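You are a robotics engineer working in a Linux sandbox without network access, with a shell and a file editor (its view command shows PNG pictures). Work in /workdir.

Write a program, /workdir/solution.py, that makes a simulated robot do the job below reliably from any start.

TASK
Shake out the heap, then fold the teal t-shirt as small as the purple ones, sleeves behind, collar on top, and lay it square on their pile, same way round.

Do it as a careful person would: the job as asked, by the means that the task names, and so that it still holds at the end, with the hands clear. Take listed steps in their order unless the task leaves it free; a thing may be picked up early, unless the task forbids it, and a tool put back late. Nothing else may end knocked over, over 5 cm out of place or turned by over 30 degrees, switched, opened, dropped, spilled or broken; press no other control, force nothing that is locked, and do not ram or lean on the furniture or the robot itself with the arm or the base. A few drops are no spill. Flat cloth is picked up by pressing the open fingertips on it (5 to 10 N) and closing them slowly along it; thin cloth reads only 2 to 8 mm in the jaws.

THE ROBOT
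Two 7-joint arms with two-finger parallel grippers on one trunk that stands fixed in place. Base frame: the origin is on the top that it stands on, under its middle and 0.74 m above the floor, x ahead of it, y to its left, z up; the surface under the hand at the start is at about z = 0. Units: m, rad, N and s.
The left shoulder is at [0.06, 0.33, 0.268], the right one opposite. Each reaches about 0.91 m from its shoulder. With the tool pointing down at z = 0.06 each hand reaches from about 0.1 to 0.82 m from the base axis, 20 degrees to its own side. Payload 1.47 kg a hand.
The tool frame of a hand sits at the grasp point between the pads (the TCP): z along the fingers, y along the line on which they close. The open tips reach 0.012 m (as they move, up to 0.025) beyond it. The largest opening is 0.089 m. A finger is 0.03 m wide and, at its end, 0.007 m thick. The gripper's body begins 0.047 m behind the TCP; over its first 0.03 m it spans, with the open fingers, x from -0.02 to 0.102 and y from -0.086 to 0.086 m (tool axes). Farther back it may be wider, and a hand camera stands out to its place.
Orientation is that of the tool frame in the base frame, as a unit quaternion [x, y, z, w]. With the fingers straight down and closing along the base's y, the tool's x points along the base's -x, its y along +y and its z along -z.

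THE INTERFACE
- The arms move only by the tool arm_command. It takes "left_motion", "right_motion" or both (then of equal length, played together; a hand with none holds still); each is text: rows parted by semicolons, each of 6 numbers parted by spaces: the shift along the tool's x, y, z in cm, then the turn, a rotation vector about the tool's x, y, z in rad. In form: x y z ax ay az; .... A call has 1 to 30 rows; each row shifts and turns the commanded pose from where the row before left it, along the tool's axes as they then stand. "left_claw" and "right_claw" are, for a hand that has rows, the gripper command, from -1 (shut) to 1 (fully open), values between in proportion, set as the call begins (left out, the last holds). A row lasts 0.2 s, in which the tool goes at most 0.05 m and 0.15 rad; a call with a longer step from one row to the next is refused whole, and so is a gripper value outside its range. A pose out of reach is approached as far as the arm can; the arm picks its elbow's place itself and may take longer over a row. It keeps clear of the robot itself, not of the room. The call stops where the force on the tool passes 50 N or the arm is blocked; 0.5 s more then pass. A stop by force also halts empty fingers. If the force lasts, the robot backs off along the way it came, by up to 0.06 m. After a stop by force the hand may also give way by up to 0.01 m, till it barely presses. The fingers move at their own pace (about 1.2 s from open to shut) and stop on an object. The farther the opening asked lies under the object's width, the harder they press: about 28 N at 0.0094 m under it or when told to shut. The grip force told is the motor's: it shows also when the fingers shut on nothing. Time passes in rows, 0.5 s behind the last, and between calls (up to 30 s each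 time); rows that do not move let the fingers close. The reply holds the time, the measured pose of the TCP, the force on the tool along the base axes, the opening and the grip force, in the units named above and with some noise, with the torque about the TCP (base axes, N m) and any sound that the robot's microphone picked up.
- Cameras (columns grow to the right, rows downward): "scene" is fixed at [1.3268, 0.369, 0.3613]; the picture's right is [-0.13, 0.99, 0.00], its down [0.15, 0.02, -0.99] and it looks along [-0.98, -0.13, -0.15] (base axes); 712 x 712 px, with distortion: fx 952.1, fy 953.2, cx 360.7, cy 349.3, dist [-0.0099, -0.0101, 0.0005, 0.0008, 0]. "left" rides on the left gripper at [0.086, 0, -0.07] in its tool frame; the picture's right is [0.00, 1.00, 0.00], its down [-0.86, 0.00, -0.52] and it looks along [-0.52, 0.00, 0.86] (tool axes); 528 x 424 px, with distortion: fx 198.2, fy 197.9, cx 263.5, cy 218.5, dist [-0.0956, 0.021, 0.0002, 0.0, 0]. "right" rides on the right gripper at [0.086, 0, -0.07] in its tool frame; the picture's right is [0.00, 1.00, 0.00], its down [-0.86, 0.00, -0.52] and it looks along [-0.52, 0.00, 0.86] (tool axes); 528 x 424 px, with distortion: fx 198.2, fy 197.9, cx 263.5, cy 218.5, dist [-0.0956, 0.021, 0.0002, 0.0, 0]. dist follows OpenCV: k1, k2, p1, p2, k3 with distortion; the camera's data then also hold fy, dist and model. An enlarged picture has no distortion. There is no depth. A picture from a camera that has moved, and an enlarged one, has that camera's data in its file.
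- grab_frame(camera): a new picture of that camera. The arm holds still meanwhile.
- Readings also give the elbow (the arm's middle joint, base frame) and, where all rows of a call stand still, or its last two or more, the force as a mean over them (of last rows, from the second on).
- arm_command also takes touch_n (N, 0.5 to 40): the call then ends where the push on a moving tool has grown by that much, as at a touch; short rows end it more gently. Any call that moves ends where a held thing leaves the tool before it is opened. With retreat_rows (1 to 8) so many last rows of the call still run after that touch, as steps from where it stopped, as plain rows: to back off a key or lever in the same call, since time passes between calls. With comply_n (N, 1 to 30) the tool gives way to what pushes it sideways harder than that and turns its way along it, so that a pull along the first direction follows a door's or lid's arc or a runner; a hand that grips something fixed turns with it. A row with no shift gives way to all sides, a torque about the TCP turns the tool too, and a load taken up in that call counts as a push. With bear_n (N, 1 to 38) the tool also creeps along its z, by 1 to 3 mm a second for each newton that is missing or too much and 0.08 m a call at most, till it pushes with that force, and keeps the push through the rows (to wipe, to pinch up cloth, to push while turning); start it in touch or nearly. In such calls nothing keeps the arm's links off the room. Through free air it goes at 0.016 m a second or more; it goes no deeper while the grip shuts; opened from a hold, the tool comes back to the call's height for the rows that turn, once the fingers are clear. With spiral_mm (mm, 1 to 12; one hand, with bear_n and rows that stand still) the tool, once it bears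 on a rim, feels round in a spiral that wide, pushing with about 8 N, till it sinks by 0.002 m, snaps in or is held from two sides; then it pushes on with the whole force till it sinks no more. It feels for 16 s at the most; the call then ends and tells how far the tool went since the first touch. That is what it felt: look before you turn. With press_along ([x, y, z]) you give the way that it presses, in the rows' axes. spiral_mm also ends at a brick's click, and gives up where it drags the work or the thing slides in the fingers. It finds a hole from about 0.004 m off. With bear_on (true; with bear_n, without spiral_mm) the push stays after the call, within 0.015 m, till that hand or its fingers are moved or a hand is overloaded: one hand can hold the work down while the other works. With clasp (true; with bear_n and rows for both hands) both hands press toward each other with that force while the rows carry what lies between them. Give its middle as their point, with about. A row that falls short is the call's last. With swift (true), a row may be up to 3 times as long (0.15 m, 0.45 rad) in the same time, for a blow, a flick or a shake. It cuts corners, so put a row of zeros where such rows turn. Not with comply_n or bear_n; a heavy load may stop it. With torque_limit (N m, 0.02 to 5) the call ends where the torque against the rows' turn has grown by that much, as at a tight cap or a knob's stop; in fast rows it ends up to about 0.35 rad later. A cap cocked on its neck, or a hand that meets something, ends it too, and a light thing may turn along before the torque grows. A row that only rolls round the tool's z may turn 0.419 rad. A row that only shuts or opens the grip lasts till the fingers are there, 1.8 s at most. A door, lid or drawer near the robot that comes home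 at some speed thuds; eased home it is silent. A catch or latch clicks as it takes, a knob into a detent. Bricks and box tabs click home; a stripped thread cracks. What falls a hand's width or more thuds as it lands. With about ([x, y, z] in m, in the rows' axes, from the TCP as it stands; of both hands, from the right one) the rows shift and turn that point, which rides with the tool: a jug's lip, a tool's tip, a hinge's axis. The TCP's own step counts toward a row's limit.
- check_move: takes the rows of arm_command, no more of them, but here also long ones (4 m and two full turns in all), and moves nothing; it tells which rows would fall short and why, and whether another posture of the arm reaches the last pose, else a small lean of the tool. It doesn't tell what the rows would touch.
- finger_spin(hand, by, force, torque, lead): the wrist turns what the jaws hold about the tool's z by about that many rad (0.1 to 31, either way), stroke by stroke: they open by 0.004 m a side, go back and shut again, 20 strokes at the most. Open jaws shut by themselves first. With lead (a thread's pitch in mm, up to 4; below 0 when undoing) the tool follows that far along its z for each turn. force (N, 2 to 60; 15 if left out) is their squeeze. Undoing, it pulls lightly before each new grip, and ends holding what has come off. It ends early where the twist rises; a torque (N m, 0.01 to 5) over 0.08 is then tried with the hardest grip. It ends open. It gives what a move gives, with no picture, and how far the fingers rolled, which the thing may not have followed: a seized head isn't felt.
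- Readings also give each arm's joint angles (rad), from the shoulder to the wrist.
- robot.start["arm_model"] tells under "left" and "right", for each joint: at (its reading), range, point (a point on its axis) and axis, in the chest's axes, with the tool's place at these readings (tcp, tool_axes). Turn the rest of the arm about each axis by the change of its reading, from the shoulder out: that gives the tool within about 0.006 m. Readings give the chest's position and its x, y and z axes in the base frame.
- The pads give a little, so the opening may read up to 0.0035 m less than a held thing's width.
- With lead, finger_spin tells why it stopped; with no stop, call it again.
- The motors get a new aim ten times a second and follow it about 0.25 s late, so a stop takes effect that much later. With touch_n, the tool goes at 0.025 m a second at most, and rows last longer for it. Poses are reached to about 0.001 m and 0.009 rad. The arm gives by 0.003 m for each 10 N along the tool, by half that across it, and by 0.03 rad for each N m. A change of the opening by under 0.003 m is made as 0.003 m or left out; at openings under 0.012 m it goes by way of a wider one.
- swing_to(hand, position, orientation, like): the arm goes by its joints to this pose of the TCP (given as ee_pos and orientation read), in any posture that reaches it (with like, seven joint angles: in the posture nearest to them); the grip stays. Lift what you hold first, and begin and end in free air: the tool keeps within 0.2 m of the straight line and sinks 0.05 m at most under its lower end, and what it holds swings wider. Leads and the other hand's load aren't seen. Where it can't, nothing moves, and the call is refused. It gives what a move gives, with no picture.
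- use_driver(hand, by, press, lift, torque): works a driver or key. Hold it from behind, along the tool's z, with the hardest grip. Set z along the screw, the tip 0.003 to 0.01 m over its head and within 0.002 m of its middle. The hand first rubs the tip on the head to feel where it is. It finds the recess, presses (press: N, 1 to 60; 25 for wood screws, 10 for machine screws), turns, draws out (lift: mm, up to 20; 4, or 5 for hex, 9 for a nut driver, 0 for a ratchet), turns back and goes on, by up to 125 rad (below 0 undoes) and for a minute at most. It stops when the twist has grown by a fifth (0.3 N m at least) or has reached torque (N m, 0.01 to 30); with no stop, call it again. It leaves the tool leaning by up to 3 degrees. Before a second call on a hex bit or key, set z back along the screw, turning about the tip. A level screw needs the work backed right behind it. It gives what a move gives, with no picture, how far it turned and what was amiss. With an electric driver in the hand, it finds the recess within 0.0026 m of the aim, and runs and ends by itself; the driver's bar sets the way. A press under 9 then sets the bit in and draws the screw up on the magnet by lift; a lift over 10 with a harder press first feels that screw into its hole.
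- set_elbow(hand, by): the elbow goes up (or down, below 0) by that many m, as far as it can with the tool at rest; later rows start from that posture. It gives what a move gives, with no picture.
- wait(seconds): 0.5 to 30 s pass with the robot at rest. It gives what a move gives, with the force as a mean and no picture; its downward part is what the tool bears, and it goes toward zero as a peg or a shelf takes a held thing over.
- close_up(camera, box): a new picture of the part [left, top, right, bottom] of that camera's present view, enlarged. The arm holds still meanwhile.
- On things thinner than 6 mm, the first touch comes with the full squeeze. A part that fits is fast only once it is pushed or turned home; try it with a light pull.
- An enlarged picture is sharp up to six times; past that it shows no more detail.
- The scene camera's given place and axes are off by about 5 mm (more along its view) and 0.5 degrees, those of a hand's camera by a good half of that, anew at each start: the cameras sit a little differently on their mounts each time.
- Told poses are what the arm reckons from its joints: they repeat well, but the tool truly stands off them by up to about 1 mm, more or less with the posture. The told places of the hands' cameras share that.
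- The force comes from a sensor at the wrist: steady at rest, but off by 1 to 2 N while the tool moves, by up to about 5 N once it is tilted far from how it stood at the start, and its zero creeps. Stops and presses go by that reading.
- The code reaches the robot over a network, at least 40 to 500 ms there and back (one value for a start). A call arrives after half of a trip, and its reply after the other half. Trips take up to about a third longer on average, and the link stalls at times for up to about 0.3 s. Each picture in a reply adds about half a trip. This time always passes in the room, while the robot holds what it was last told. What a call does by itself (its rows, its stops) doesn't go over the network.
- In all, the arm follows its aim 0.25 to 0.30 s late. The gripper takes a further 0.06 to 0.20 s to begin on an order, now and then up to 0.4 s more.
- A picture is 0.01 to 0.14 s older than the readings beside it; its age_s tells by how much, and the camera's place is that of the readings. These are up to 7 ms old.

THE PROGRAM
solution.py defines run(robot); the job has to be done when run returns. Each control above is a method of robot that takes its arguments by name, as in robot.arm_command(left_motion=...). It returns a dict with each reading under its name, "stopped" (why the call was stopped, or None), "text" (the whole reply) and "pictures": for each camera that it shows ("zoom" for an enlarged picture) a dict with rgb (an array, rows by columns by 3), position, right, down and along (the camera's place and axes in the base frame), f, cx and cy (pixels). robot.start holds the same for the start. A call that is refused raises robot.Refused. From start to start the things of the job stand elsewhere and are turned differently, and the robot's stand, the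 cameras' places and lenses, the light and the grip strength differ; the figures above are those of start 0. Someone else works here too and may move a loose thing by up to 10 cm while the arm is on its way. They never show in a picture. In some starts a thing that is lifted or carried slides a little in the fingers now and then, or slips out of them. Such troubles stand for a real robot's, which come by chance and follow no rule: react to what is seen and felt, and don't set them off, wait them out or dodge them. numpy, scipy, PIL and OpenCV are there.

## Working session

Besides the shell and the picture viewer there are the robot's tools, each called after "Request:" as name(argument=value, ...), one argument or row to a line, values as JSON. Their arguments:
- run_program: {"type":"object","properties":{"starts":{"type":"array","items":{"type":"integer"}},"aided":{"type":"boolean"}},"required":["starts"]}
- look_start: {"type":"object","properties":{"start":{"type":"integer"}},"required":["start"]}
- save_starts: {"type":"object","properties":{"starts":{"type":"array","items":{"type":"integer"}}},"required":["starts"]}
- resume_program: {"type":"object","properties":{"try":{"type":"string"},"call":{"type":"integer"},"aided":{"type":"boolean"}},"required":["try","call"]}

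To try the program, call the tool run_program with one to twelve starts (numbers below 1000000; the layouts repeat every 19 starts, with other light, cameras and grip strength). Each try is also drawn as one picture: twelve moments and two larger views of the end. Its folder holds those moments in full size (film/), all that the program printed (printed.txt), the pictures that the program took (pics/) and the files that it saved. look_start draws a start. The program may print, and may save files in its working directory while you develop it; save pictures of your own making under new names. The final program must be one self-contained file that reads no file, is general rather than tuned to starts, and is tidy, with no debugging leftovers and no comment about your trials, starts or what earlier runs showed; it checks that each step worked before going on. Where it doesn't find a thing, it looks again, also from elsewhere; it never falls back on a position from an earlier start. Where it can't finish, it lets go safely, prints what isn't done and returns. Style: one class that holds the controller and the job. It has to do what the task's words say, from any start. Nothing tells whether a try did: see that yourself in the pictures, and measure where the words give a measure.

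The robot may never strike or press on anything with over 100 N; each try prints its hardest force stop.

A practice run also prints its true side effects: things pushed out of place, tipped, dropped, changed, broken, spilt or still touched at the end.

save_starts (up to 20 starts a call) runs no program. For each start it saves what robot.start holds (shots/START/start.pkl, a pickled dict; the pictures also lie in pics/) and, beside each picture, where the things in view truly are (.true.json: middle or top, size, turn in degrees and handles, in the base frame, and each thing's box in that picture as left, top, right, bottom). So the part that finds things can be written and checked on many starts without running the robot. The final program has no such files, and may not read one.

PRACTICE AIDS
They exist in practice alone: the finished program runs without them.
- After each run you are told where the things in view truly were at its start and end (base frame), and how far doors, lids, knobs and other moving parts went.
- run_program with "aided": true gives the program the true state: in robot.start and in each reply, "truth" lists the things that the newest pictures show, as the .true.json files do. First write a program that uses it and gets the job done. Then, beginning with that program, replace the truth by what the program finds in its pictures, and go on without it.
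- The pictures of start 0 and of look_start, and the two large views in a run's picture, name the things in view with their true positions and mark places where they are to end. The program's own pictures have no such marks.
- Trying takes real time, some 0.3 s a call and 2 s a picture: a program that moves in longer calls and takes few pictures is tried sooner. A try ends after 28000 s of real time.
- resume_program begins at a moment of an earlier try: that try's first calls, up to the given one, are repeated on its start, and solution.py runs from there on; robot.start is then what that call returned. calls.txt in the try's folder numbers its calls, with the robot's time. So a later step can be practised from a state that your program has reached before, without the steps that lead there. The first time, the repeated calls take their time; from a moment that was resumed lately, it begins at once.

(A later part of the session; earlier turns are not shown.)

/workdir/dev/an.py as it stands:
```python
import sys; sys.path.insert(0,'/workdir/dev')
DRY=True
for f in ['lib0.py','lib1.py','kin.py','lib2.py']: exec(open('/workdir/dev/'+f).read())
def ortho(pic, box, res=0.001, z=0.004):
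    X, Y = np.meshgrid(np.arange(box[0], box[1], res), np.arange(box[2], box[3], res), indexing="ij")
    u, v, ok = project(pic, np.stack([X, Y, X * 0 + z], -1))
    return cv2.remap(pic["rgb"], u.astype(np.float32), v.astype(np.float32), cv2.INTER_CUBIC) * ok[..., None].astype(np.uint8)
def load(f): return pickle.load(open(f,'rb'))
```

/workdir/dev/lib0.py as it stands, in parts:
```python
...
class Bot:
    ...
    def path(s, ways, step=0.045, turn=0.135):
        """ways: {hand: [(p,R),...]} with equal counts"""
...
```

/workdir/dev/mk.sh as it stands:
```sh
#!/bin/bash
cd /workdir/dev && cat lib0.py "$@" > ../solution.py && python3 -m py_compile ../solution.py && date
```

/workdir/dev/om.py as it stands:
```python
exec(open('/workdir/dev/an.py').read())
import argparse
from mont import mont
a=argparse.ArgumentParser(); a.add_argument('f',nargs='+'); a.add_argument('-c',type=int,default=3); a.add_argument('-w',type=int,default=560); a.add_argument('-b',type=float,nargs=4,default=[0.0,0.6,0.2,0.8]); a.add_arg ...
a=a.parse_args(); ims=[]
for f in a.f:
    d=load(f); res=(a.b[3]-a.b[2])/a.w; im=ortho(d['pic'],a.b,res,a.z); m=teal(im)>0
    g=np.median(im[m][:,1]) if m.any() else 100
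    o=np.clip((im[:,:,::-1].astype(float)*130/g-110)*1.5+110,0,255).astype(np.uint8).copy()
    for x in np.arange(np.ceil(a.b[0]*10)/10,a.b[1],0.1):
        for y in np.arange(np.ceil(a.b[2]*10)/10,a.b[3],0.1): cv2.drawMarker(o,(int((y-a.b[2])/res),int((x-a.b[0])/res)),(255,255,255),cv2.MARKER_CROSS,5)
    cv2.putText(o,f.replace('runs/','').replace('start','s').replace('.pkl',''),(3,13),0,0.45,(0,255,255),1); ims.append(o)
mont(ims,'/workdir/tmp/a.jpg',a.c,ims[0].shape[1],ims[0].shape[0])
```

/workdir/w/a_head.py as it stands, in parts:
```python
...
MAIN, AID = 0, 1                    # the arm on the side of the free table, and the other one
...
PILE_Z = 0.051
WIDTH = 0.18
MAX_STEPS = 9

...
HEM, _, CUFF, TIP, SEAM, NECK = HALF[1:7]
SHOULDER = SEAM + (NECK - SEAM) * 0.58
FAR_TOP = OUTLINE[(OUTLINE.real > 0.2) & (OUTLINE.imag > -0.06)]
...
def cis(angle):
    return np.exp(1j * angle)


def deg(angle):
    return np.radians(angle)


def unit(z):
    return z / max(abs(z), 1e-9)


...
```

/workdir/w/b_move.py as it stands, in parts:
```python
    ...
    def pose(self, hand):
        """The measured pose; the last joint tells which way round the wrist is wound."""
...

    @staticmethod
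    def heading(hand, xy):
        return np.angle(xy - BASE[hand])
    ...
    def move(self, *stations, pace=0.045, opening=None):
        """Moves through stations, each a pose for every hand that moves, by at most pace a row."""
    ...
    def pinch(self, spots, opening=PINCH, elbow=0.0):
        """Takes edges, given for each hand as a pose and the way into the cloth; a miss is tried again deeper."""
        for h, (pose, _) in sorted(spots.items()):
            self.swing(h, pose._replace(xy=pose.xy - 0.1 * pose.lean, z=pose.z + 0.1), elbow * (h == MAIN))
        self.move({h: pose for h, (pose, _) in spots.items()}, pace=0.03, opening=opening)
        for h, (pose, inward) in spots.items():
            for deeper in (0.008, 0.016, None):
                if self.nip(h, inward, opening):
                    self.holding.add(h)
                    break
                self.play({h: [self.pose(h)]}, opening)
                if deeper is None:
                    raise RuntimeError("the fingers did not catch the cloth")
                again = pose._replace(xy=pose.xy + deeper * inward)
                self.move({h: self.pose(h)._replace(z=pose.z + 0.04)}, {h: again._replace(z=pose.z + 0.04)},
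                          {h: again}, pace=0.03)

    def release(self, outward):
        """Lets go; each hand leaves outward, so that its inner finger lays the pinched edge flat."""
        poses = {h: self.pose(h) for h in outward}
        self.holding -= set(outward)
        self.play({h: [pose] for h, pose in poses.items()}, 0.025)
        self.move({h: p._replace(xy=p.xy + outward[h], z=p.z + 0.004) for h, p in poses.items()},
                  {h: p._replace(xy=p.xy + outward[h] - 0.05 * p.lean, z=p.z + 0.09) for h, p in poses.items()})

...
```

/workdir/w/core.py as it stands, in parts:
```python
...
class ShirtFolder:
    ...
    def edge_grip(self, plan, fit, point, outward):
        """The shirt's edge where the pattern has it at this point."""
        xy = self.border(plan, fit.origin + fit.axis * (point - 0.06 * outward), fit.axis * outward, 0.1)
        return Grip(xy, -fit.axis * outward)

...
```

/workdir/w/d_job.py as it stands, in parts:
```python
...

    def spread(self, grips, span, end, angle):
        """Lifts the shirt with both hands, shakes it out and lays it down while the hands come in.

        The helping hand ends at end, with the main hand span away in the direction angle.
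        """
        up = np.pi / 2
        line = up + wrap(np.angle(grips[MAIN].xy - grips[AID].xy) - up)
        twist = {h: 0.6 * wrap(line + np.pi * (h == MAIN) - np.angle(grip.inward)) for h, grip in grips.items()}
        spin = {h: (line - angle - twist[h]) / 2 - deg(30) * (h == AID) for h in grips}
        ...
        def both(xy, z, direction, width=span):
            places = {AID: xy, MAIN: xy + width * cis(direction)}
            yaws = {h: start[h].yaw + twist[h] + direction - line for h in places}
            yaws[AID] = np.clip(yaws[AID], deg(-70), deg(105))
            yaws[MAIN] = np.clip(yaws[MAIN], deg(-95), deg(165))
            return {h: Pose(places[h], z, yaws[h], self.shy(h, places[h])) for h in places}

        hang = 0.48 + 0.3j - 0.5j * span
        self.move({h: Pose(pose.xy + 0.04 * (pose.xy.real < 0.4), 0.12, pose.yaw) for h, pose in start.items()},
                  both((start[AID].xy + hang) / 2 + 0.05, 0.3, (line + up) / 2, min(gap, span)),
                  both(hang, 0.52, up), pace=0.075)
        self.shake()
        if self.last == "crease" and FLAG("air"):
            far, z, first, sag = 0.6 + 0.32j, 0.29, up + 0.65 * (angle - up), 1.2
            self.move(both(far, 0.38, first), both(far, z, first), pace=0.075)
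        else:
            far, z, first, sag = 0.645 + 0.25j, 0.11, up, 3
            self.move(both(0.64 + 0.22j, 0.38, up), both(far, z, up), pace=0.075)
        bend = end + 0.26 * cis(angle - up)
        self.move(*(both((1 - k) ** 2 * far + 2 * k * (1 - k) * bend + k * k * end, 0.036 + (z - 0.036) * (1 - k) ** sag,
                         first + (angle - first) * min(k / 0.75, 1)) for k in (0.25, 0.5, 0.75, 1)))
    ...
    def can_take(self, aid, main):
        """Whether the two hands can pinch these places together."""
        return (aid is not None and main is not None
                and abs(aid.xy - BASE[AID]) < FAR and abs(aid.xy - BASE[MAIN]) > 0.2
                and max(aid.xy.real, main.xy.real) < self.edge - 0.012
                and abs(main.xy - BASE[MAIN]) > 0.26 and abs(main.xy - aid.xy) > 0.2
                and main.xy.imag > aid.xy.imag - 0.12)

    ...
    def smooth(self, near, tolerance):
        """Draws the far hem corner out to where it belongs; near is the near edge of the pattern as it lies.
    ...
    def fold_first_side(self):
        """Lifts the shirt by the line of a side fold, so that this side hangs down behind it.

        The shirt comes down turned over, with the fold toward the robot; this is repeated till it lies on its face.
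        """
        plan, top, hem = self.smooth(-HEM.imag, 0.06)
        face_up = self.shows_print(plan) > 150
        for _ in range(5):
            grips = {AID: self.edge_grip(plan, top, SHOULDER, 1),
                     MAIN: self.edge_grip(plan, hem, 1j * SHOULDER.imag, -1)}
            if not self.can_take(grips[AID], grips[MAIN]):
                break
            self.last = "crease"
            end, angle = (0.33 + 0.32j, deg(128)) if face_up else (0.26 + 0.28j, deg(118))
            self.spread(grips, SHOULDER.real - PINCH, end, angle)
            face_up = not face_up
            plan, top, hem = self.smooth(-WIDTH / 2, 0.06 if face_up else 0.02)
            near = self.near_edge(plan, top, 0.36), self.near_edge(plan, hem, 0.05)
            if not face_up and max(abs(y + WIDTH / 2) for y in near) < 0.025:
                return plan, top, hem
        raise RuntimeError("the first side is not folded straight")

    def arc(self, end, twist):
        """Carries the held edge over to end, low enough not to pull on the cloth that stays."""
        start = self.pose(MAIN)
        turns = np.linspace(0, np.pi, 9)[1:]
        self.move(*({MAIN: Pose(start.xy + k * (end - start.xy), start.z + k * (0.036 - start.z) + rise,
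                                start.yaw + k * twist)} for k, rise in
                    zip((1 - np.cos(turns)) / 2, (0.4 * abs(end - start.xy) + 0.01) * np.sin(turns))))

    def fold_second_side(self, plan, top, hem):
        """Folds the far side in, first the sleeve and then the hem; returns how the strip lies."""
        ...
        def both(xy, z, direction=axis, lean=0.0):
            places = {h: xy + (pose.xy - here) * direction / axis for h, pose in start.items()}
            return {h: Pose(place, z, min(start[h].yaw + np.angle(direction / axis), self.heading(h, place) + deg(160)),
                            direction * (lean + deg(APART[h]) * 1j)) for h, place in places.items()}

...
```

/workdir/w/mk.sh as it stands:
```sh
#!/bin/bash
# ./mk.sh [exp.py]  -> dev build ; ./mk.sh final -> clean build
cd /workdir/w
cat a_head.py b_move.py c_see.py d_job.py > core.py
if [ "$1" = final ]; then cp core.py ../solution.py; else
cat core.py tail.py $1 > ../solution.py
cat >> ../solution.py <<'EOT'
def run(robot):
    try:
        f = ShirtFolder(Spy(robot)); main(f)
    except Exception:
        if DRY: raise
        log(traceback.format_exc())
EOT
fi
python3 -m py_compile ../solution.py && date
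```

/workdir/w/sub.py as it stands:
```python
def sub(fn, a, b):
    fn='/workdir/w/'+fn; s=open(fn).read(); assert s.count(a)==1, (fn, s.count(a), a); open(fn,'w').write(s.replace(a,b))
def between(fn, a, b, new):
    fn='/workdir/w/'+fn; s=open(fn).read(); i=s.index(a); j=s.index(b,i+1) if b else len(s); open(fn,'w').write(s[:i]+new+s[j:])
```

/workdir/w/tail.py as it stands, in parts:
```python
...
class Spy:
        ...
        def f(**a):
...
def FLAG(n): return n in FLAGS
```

View /workdir/tmp/a.jpg

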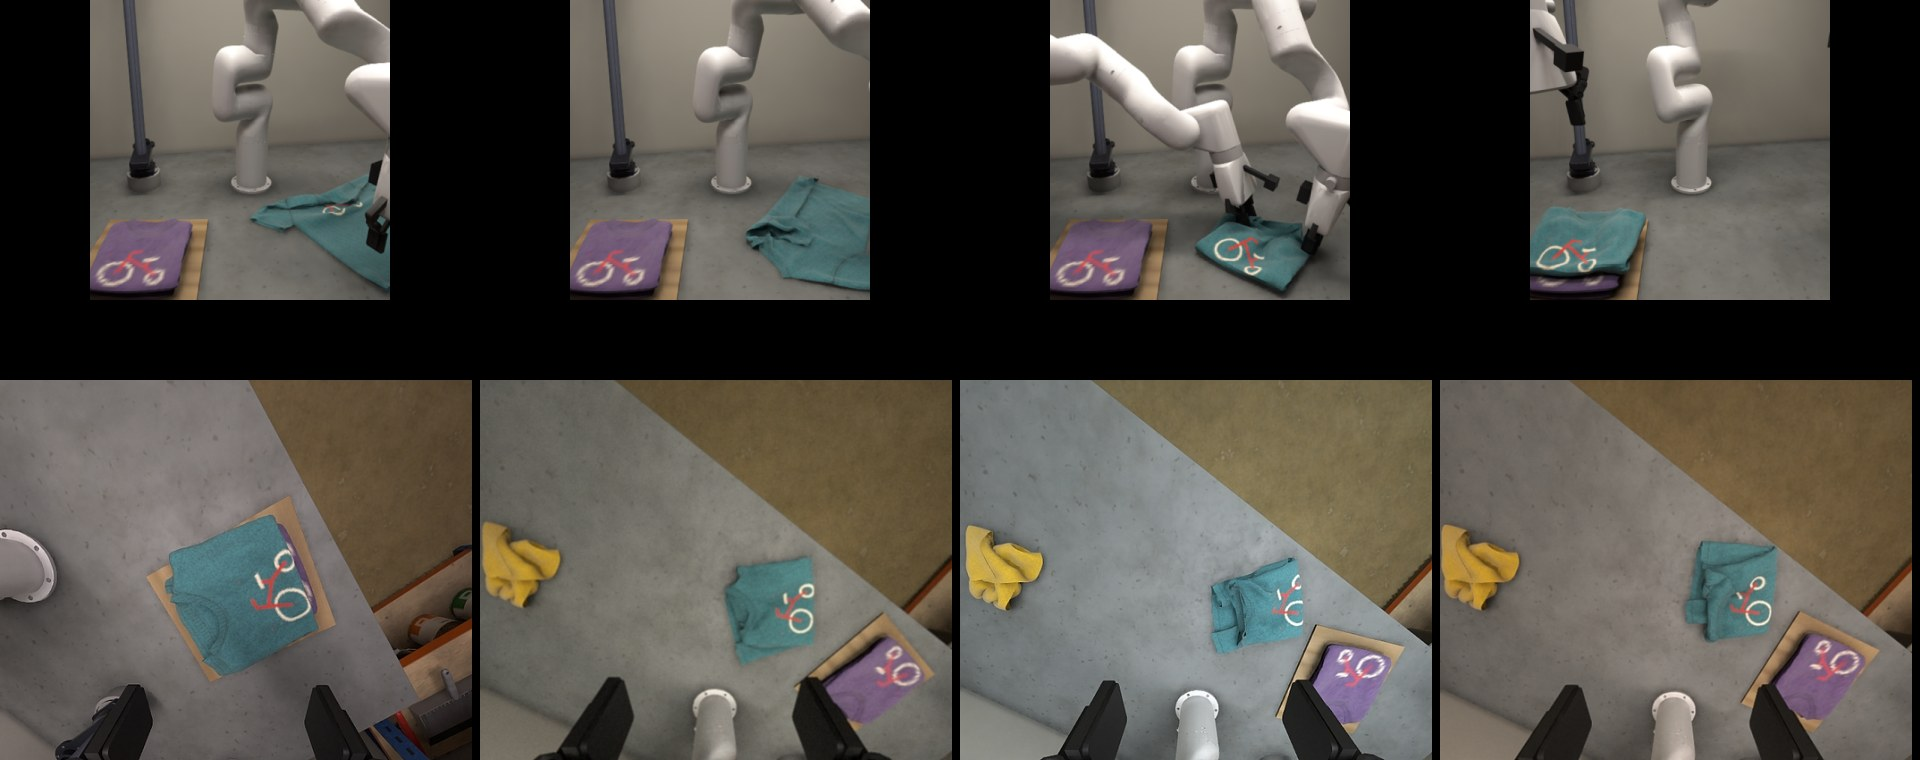

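```bash
cd /workdir/w; python3 - <<'E'
from sub import *
sub('b_move.py','''                self.move({h: self.pose(h)._replace(z=pose.z + 0.04)}, {h: again._replace(z=pose.z + 0.04)},
                          {h: again}, pace=0.03)''','''                self.move({h: self.pose(h)._replace(z=pose.z + 0.05)})
                self.move({h: again._replace(z=pose.z + 0.05)}, {h: again}, pace=0.02)''')
between('d_job.py','        if self.last == "crease" and FLAG("air"):','    @staticmethod\n    def shy','''        far = 0.645 + 0.25j
        self.move(both(0.64 + 0.22j, 0.38, up), both(far, 0.11, up), pace=0.075)
        bend = end + 0.26 * cis(angle - up)
        self.move(*(both((1 - k) ** 2 * far + 2 * k * (1 - k) * bend + k * k * end, 0.036 + 0.074 * (1 - k) ** 3,
                         up + (angle - up) * min(k / 0.75, 1)) for k in (0.25, 0.5, 0.75, 1)))
        if tuck:
            self.arc(self.pose(MAIN).xy + tuck)
        self.release({AID: -0.02 * cis(angle), MAIN: 0.025 * unit(tuck or cis(angle))})

''')
sub('d_job.py','def spread(self, grips, span, end, angle):','def spread(self, grips, span, end, angle, tuck=0j):')
sub('d_job.py','def arc(self, end, twist):','def arc(self, end, twist=0.0):')
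between('d_job.py','            grips = {AID: self.edge_grip(plan, top, SHOULDER','            face_up = not face_up','''            grips = {AID: self.edge_grip(plan, top, SHOULDER, 1), MAIN: self.edge_grip(plan, hem, HEM + 0.02, 1j)}
            if not self.can_take(grips[AID], grips[MAIN]):
                break
            if face_up:
                self.spread(grips, 0.36, 0.32 + 0.315j, deg(131), 0.1 * cis(deg(38)))
            else:
                self.spread(grips, 0.36, 0.26 + 0.28j, deg(118))
''')
sub('a_head.py','SEAM + (NECK - SEAM) * 0.58','SEAM + (NECK - SEAM) * 0.47')
sub('a_head.py','WIDTH = 0.18\n','WIDTH = 0.174\n')
E
cat > x3.py <<'E'
def main(f):
    plan, top, hem = f.smooth(-HEM.imag, 0.06)
    grips = {AID: f.edge_grip(plan, top, SHOULDER, 1), MAIN: f.edge_grip(plan, hem, HEM + 0.02, 1j)}
    f.spread(grips, 0.36, 0.32 + 0.315j, deg(131), 0.1 * cis(deg(38)))
    plan, top, hem = f.smooth(-WIDTH / 2, 0.02)
    f.fold_second_side(plan, top, hem)
E
./mk.sh x3.py
```

```text
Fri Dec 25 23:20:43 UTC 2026
```

Request:
resume_program(
  try="019_start11",
  call=69,
  aided=true,
)

```text
start 11: the program ran to its end; ended at 242 s after 55 calls; force stops 0; side effects: none; picture: runs/020_start11/film.png
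truly, at the start (base frame, m): teal painting t-shirt middle [0.329, 0.399, 0.032], its own corners (two of the hem, then the upper outer ends) [[0.314, 0.361, 0.001], [0.312, 0.413, 0.001], [0.32, 0.515, 0.003], [0.391, 0.36, 0.001]], the middle of its top edge [0.326, 0.434, 0.05], 19% lying open; folded purple t-shirt middle [0.329, 0.006, 0.04], turned 97.0 degrees; folded purple t-shirt middle [0.317, -0.003, 0.019], turned 94.0 degrees; t-shirt board middle [0.324, 0.001, 0.005], turned 95.0 degrees
truly, at the end (base frame, m): teal painting t-shirt middle [0.306, 0.48, 0.009], its own corners (two of the hem, then the upper outer ends) [[0.199, 0.665, 0.02], [0.243, 0.666, 0.017], [0.291, 0.358, 0.019], [0.374, 0.413, 0.005]], the middle of its top edge [0.416, 0.319, 0.002], 49% lying open; folded purple t-shirt middle [0.329, 0.006, 0.04], turned 97.0 degrees; folded purple t-shirt middle [0.317, -0.003, 0.019], turned 94.0 degrees; t-shirt board middle [0.324, 0.001, 0.005], turned 95.0 degrees
```

```bash
cd /workdir; d=$(ls -d runs/* | tail -1); echo $d; w/lg.sh ${d:5:3}; python3 dev/om.py $d/v_*.pkl -c 4 -w 440 -b 0.02 0.62 0.2 0.82
```

```text
runs/020_start11
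=== 020_start11: t=242.2/242 elbow -0.09 sm | v01#2 o(-63 0.98) o(-52 1.00) SPREAD sm | v02#25 o(-64 0.98) o(-55 1.00) | v03#35 o(-64 0.98) o(-60 1.00) FOLD_SECOND_SIDE n-0.103 n-0.085 | v04#45 | v05#55 o(-66 0.88)
```

View /workdir/tmp/a.jpg

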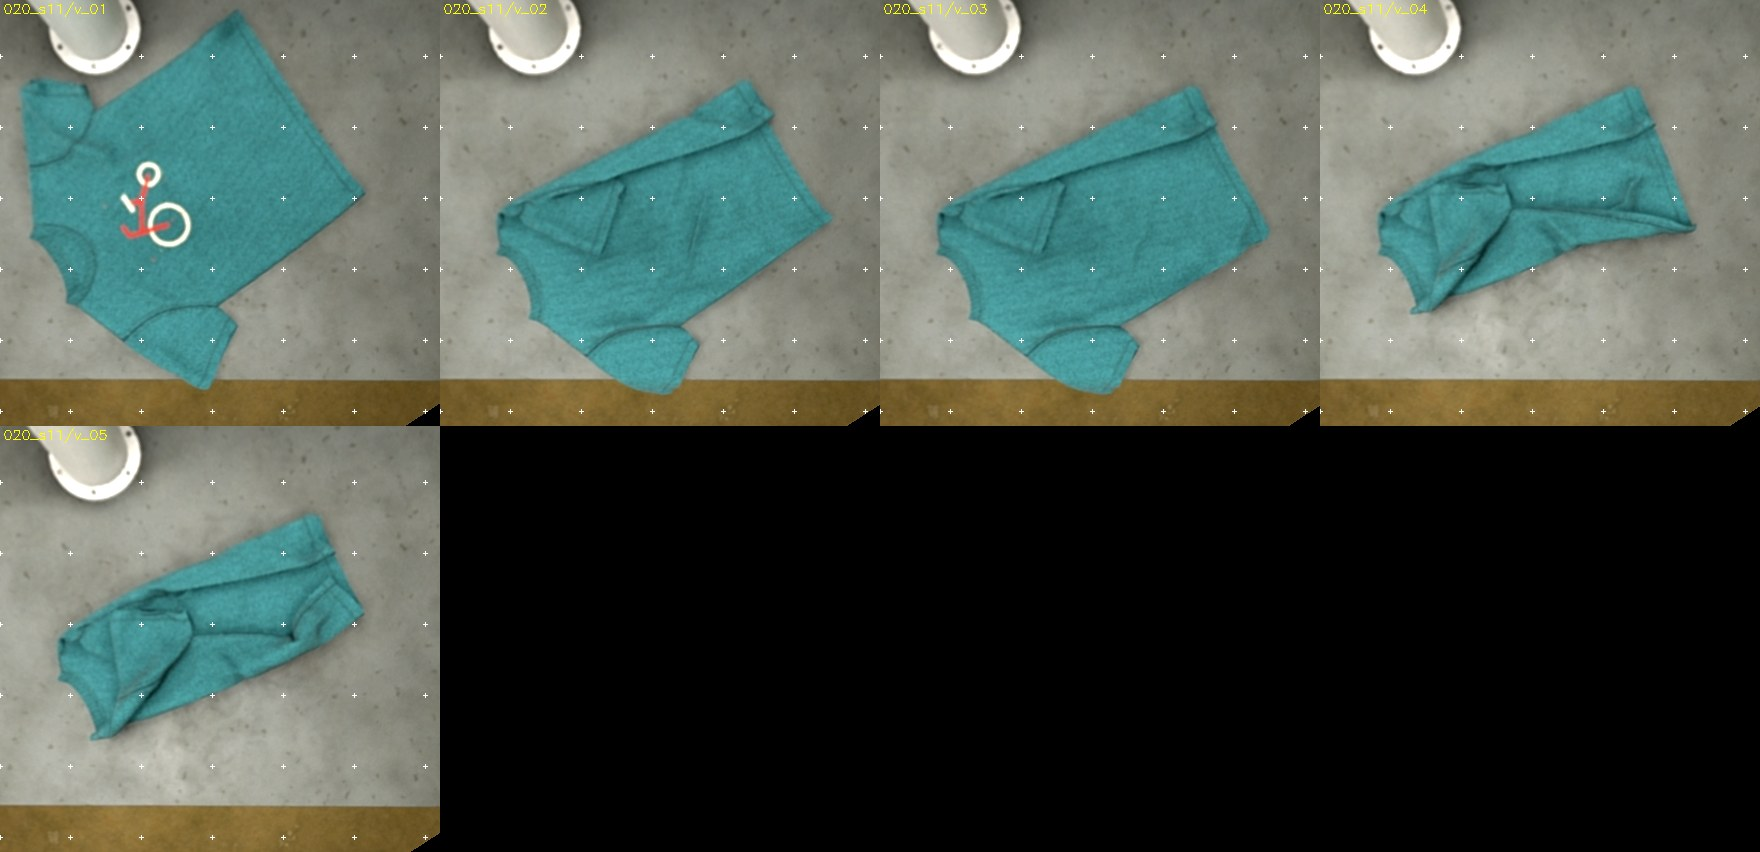

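```bash
cd /workdir; d=runs/020_start11; ls $d/film; python3 dev/om.py $d/v_02.pkl $d/v_05.pkl -c 2 -w 600 -b 0.18 0.5 0.24 0.56; cp tmp/a.jpg tmp/b.jpg; python3 - <<'E'
import sys; sys.path.insert(0,'dev')
import cv2,glob,numpy as np
ims=[cv2.resize(cv2.imread(f),(400,400)) for f in sorted(glob.glob('runs/020_start11/film/*'))[1:4]]
b=cv2.imread('tmp/b.jpg'); cv2.imwrite('tmp/a.jpg',np.vstack([b[:,:1200],np.hstack(ims)]))
E
```

```text
00_0s.png
01_18s.png
02_37s.png
03_55s.png
04_73s.png
05_91s.png
06_105s.png
07_127s.png
08_154s.png
09_185s.png
10_217s.png
11_242s.png
```

View /workdir/tmp/a.jpg

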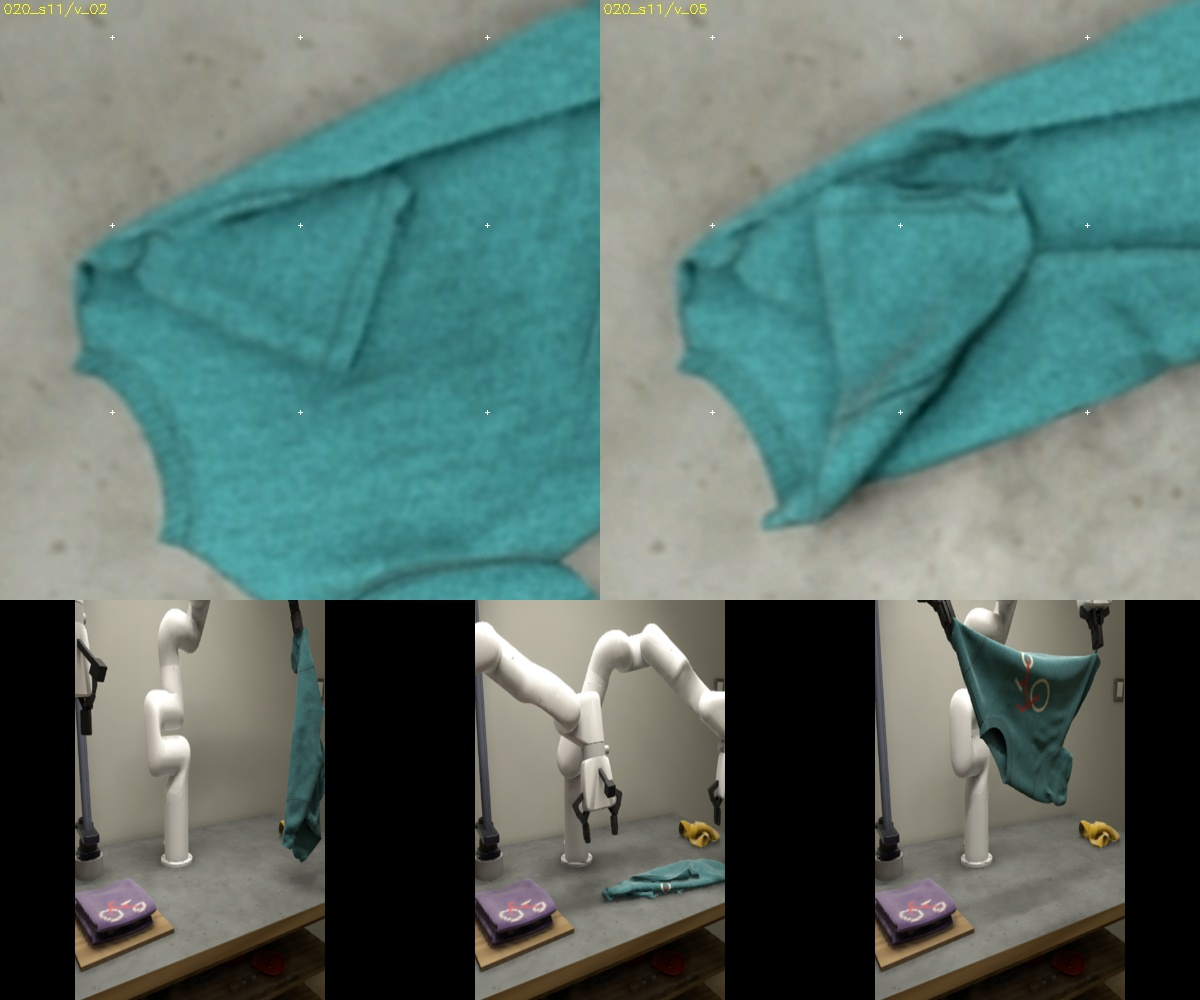

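```bash
cd /workdir; ls; ls w; wc -l w/*.py; cat w/mk.sh; cat w/a_head.py
```

```text
__pycache__
dev
pics
runs
shots
solution.py
start0
tmp
w
a_head.py
b_move.py
c_see.py
core.py
d_job.py
ed1.py
ed2.py
ed3.py
ed4.py
ed5.py
fake.py
ids.py
lg.sh
mk.sh
old018
sub.py
syn.py
tail.py
tfit.py
tout.py
x1.py
x2.py
x3.py
    88 w/a_head.py
   145 w/b_move.py
   219 w/c_see.py
   742 w/core.py
   290 w/d_job.py
   238 w/ed1.py
    10 w/ed2.py
     8 w/ed3.py
     7 w/ed4.py
     8 w/ed5.py
    47 w/fake.py
     1 w/ids.py
     4 w/sub.py
    15 w/syn.py
    54 w/tail.py
    15 w/tfit.py
    16 w/tout.py
     6 w/x1.py
     7 w/x2.py
     6 w/x3.py
  1926 total
#!/bin/bash
# ./mk.sh [exp.py]  -> dev build ; ./mk.sh final -> clean build
cd /workdir/w
cat a_head.py b_move.py c_see.py d_job.py > core.py
if [ "$1" = final ]; then cp core.py ../solution.py; else
cat core.py tail.py $1 > ../solution.py
cat >> ../solution.py <<'EOT'
def run(robot):
    try:
        f = ShirtFolder(Spy(robot)); main(f)
    except Exception:
        if DRY: raise
        log(traceback.format_exc())
EOT
fi
python3 -m py_compile ../solution.py && date
"""Shakes out a t-shirt, folds it and lays it on the pile of folded ones.

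Points on the table are complex numbers x + iy. Points of the shirt are complex too:
the real part runs from the hem to the collar, the imaginary part across.
"""
from collections import namedtuple
from contextlib import suppress

import cv2
import numpy as np
from scipy.ndimage import binary_fill_holes, map_coordinates
from scipy.optimize import minimize
from scipy.spatial.transform import Rotation

# A hand: place, height, the side its camera stands on, and where the fingers lean to (rad).
Pose = namedtuple("Pose", "xy z yaw lean", defaults=(0j,))
# A picture redrawn from straight above, and the mask of one thing in it.
Plan = namedtuple("Plan", "rgb mask seen points")
# The shirt's pattern laid on the table; what lies beyond the crease is turned over.
Fit = namedtuple("Fit", "origin axis normal offset score", defaults=(1, 1, 0))
# A place on the shirt's edge, and the way from there into the cloth.
Grip = namedtuple("Grip", "xy inward")

MAIN, AID = 0, 1                    # the arm on the side of the free table, and the other one
BASE = (0.06 + 0.33j, 0.06 - 0.33j)
SHOULDER_Z, WRIST, ARM = 0.268, 0.247, 0.635
MAX_OPENING = 0.089
PINCH = 0.036                       # opening with which an edge is taken
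EMPTY = 0.0007                      # shut fingers that read less hold nothing
TOUCH_Z = 0.033                     # the fingertips are just clear of flat cloth
FAR = 0.85                          # farthest pinch from an arm's base

PARK = (Pose(0.25 + 0.75j, 0.35, 1.1), Pose(0.4 - 0.1j, 0.35, 0.6))
APART = (-8, 12)                    # degrees by which hands that work side by side lean apart
PILE_Z = 0.051
WIDTH = 0.174
MAX_STEPS = 9

CELL, CORNER, CELLS = 0.002, -0.3 - 0.6j, (560, 850)

HALF = np.array([0, 0.158j, 0.25 + 0.158j, 0.222 + 0.195j, 0.31 + 0.246j, 0.365 + 0.16j, 0.43 + 0.053j,
                 0.414 + 0.03j, 0.41])
PATTERN = np.r_[HALF, HALF[-2:0:-1].conj()]
OUTLINE = np.concatenate([np.linspace(a, b, int(abs(b - a) / 0.015) + 1, endpoint=False)
                          for a, b in zip(PATTERN, np.roll(PATTERN, -1))])
MIDDLE = 0.215
HEM, _, CUFF, TIP, SEAM, NECK = HALF[1:7]
SHOULDER = SEAM + (NECK - SEAM) * 0.47
FAR_TOP = OUTLINE[(OUTLINE.real > 0.2) & (OUTLINE.imag > -0.06)]
FAR_FOOT = OUTLINE[(OUTLINE.real < 0.1) & (OUTLINE.imag > 0.04)]


def cis(angle):
    return np.exp(1j * angle)


def deg(angle):
    return np.radians(angle)


def unit(z):
    return z / max(abs(z), 1e-9)


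def along(z, direction):
    return (z * np.conj(direction)).real


def on_side(point, side):
    return complex(point.real, side * point.imag)


def wrap(angle, period=2 * np.pi):
    return (angle + period / 2) % period - period / 2


class ShirtFolder:
    """The controller of both arms and the job that they do."""

    def __init__(self, robot):
        self.robot, self.reply = robot, robot.start
        self.side = 1               # -1 mirrors the world, so that the free table is always at +y
        self.creases = None
        self.holding = set()
        self.last = None            # what was last done to open the shirt
        self.dragged_to = None
        self.edge = 0.55
```

```bash
cd /workdir; cat w/b_move.py
```

```text
    # ---------------------------------------------------------------- moving

    def name(self, hand):
        return ("left", "right")[::self.side][hand]

    def read(self, hand, what):
        return self.reply[f"{self.name(hand)}_{what}"]

    def call(self, control, **arguments):
        self.reply = getattr(self.robot, control)(**arguments)
        if self.reply["stopped"]:
            raise RuntimeError(self.reply["stopped"])

    def tool(self, pose):
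        """Position and rotation of the tool in the base frame."""
        tilt = Rotation.from_rotvec([self.side * pose.lean.imag, -pose.lean.real, 0])
        return (np.array([pose.xy.real, self.side * pose.xy.imag, pose.z]),
                tilt * Rotation.from_euler("xz", [np.pi, self.side * pose.yaw]))

    def pose(self, hand):
        """The measured pose; the last joint tells which way round the wrist is wound."""
        x, y, z = self.read(hand, "ee_pos")
        rotation = Rotation.from_quat(self.read(hand, "orientation"))
        fingers = rotation.apply([0, 0, 1])
        lean = unit(complex(fingers[0], self.side * fingers[1])) * np.arccos(np.clip(-fingers[2], -1, 1))
        pose = Pose(complex(x, self.side * y), z, 0.0, lean)
        yaw = self.side * (self.tool(pose)[1].inv() * rotation).as_rotvec()[2] * -1
        wound = self.heading(hand, pose.xy) + (1, -1)[hand] * self.read(hand, "joint angles")[6]
        return pose._replace(yaw=wound + wrap(yaw - wound))

    @staticmethod
    def heading(hand, xy):
        return np.angle(xy - BASE[hand])

    @staticmethod
    def within_reach(hand, pose):
        """The pose, leaning out or in as much as the arm needs."""
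        out, radius = unit(pose.xy - BASE[hand]), abs(pose.xy - BASE[hand])
        leans = pose.lean + out * np.arange(0, 1.4, 0.005) * (1 if radius > 0.4 else -0.4)
        wrists = abs(out * (radius - 0.02) - WRIST * leans * np.sinc(abs(leans) / np.pi))
        fine = (np.hypot(wrists, pose.z + WRIST * np.cos(abs(leans)) - SHOULDER_Z) < ARM) & (wrists > 0.2)
        return pose._replace(lean=leans[np.argmax(fine) if fine.any() else -1])

    def rows(self, hand, poses):
        place, rotation = np.array(self.read(hand, "ee_pos")), Rotation.from_quat(self.read(hand, "orientation"))
        rows = []
        for target, turned in map(self.tool, poses):
            rows.append(np.r_[100 * rotation.inv().apply(target - place), (rotation.inv() * turned).as_rotvec()])
            place, rotation = target, turned
        return ";".join(" ".join(f"{value:.4f}" for value in row) for row in rows)

    def play(self, paths, opening=None, **options):
        """Plays one pose a row, for one hand or both."""
        for first in range(0, len(next(iter(paths.values()))), 30):
            arguments = {f"{self.name(h)}_motion": self.rows(h, path[first:first + 30]) for h, path in paths.items()}
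            if opening is not None:
                arguments.update({f"{self.name(h)}_claw": 2 * opening / MAX_OPENING - 1 for h in paths})
            self.call("arm_command", **arguments, **options)
        if any(self.read(h, "width") < EMPTY for h in self.holding):
            raise RuntimeError("the cloth slipped out of the fingers")

    def move(self, *stations, pace=0.045, opening=None):
        """Moves through stations, each a pose for every hand that moves, by at most pace a row."""
        last = {h: self.pose(h) for h in stations[0]}
        paths = {h: [] for h in last}
        for station in stations:
            for count in range(1, 200):
                parts = {h: [last[h]] + [self.within_reach(h, Pose(*(a + (b - a) * k / count for a, b in zip(last[h], station[h]))))
                                         for k in range(1, count + 1)] for h in last}
                if all(max(np.hypot(abs(b.xy - a.xy), b.z - a.z), np.hypot(b.yaw - a.yaw, abs(b.lean - a.lean)) / 3) <= pace
                       for part in parts.values() for a, b in zip(part, part[1:])):
                    break
            for h in last:
                paths[h] += parts[h][1:]
                last[h] = parts[h][-1]
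        self.play(paths, opening, swift=pace > 0.045)
        for h, goal in last.items():
            if np.hypot(abs(self.pose(h).xy - goal.xy), self.pose(h).z - goal.z) > 0.025:
                raise RuntimeError(f"the {self.name(h)} hand did not get there")

    def swing(self, hand, pose, elbow=0.0):
        """Brings an empty hand to a pose with the arm in a plain posture, the elbow turned outward by elbow."""
        position, rotation = self.tool(self.within_reach(hand, pose))
        heading, sign = self.heading(hand, pose.xy), (1, -1)[hand]
        like = [elbow - sign * heading, -0.5, -elbow, 2.1, 0, 1.3, sign * (pose.yaw - heading)]
        arguments = dict(hand=self.name(hand), position=position.tolist(), orientation=rotation.as_quat().tolist(),
                         like=[float(q) for q in like])
        try:
            self.call("swing_to", **arguments)
        except self.robot.Refused:
            here = self.pose(hand)
            self.move({hand: here._replace(z=here.z + (0.06 if here.z < 0.3 else -0.06))})
            self.call("swing_to", **arguments)

    def pinch_pose(self, hand, xy, inward, spin=0.0):
        """The pose for taking an edge: the jaws are level and close along inward, if the arm can reach so."""
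        heading = self.heading(hand, xy)
        spin += wrap(np.angle(inward) + np.pi / 2 - heading - spin, np.pi)
        lean = self.within_reach(hand, Pose(xy, TOUCH_Z, 0)).lean
        if abs(lean) > 0.15:
            spin = np.clip(wrap(spin, np.pi), -0.5, 0.5)
        camera = cis(heading + spin)
        return Pose(xy + 0.012 * inward * abs(along(inward, camera)), TOUCH_Z, heading + spin,
                    camera * along(lean, camera) / max(np.cos(spin) ** 2, 0.25))

    def nip(self, hand, inward, opening):
        """Presses the inner finger on an edge and brings the outer one to it; tells whether they hold cloth."""
        down = Rotation.from_quat(self.read(hand, "orientation")).inv().apply([0, 0, -1]).tolist()
        self.play({hand: [self.pose(hand)] * 3}, bear_n=7, press_along=down)
        pose = self.pose(hand)
        shift = 1j * cis(pose.yaw) * along(inward, 1j * cis(pose.yaw)) * opening / 2
        self.play({hand: [pose._replace(xy=pose.xy + k * shift) for k in (0.35, 0.7, 1, 1, 1)]}, 0,
                  bear_n=7, press_along=down)
        return self.read(hand, "width") > EMPTY

    def pinch(self, spots, opening=PINCH, elbow=0.0):
        """Takes edges, given for each hand as a pose and the way into the cloth; a miss is tried again deeper."""
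        for h, (pose, _) in sorted(spots.items()):
            self.swing(h, pose._replace(xy=pose.xy - 0.1 * pose.lean, z=pose.z + 0.1), elbow * (h == MAIN))
        self.move({h: pose for h, (pose, _) in spots.items()}, pace=0.03, opening=opening)
        for h, (pose, inward) in spots.items():
            for deeper in (0.008, 0.016, None):
                if self.nip(h, inward, opening):
                    self.holding.add(h)
                    break
                self.play({h: [self.pose(h)]}, opening)
                if deeper is None:
                    raise RuntimeError("the fingers did not catch the cloth")
                again = pose._replace(xy=pose.xy + deeper * inward)
                self.move({h: self.pose(h)._replace(z=pose.z + 0.05)})
                self.move({h: again._replace(z=pose.z + 0.05)}, {h: again}, pace=0.02)

    def release(self, outward):
        """Lets go; each hand leaves outward, so that its inner finger lays the pinched edge flat."""
        poses = {h: self.pose(h) for h in outward}
        self.holding -= set(outward)
        self.play({h: [pose] for h, pose in poses.items()}, 0.025)
        self.move({h: p._replace(xy=p.xy + outward[h], z=p.z + 0.004) for h, p in poses.items()},
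                  {h: p._replace(xy=p.xy + outward[h] - 0.05 * p.lean, z=p.z + 0.09) for h, p in poses.items()})

    def shake(self):
        poses = {h: self.pose(h) for h in self.holding}
        swings = ((0.05, -0.02), (-0.05, -0.02), (0.05, -0.02), (-0.05, -0.02), (0, 0))
        self.play({h: [p._replace(xy=p.xy + dx, z=p.z + dz) for dx, dz in swings] for h, p in poses.items()}, swift=True)
```

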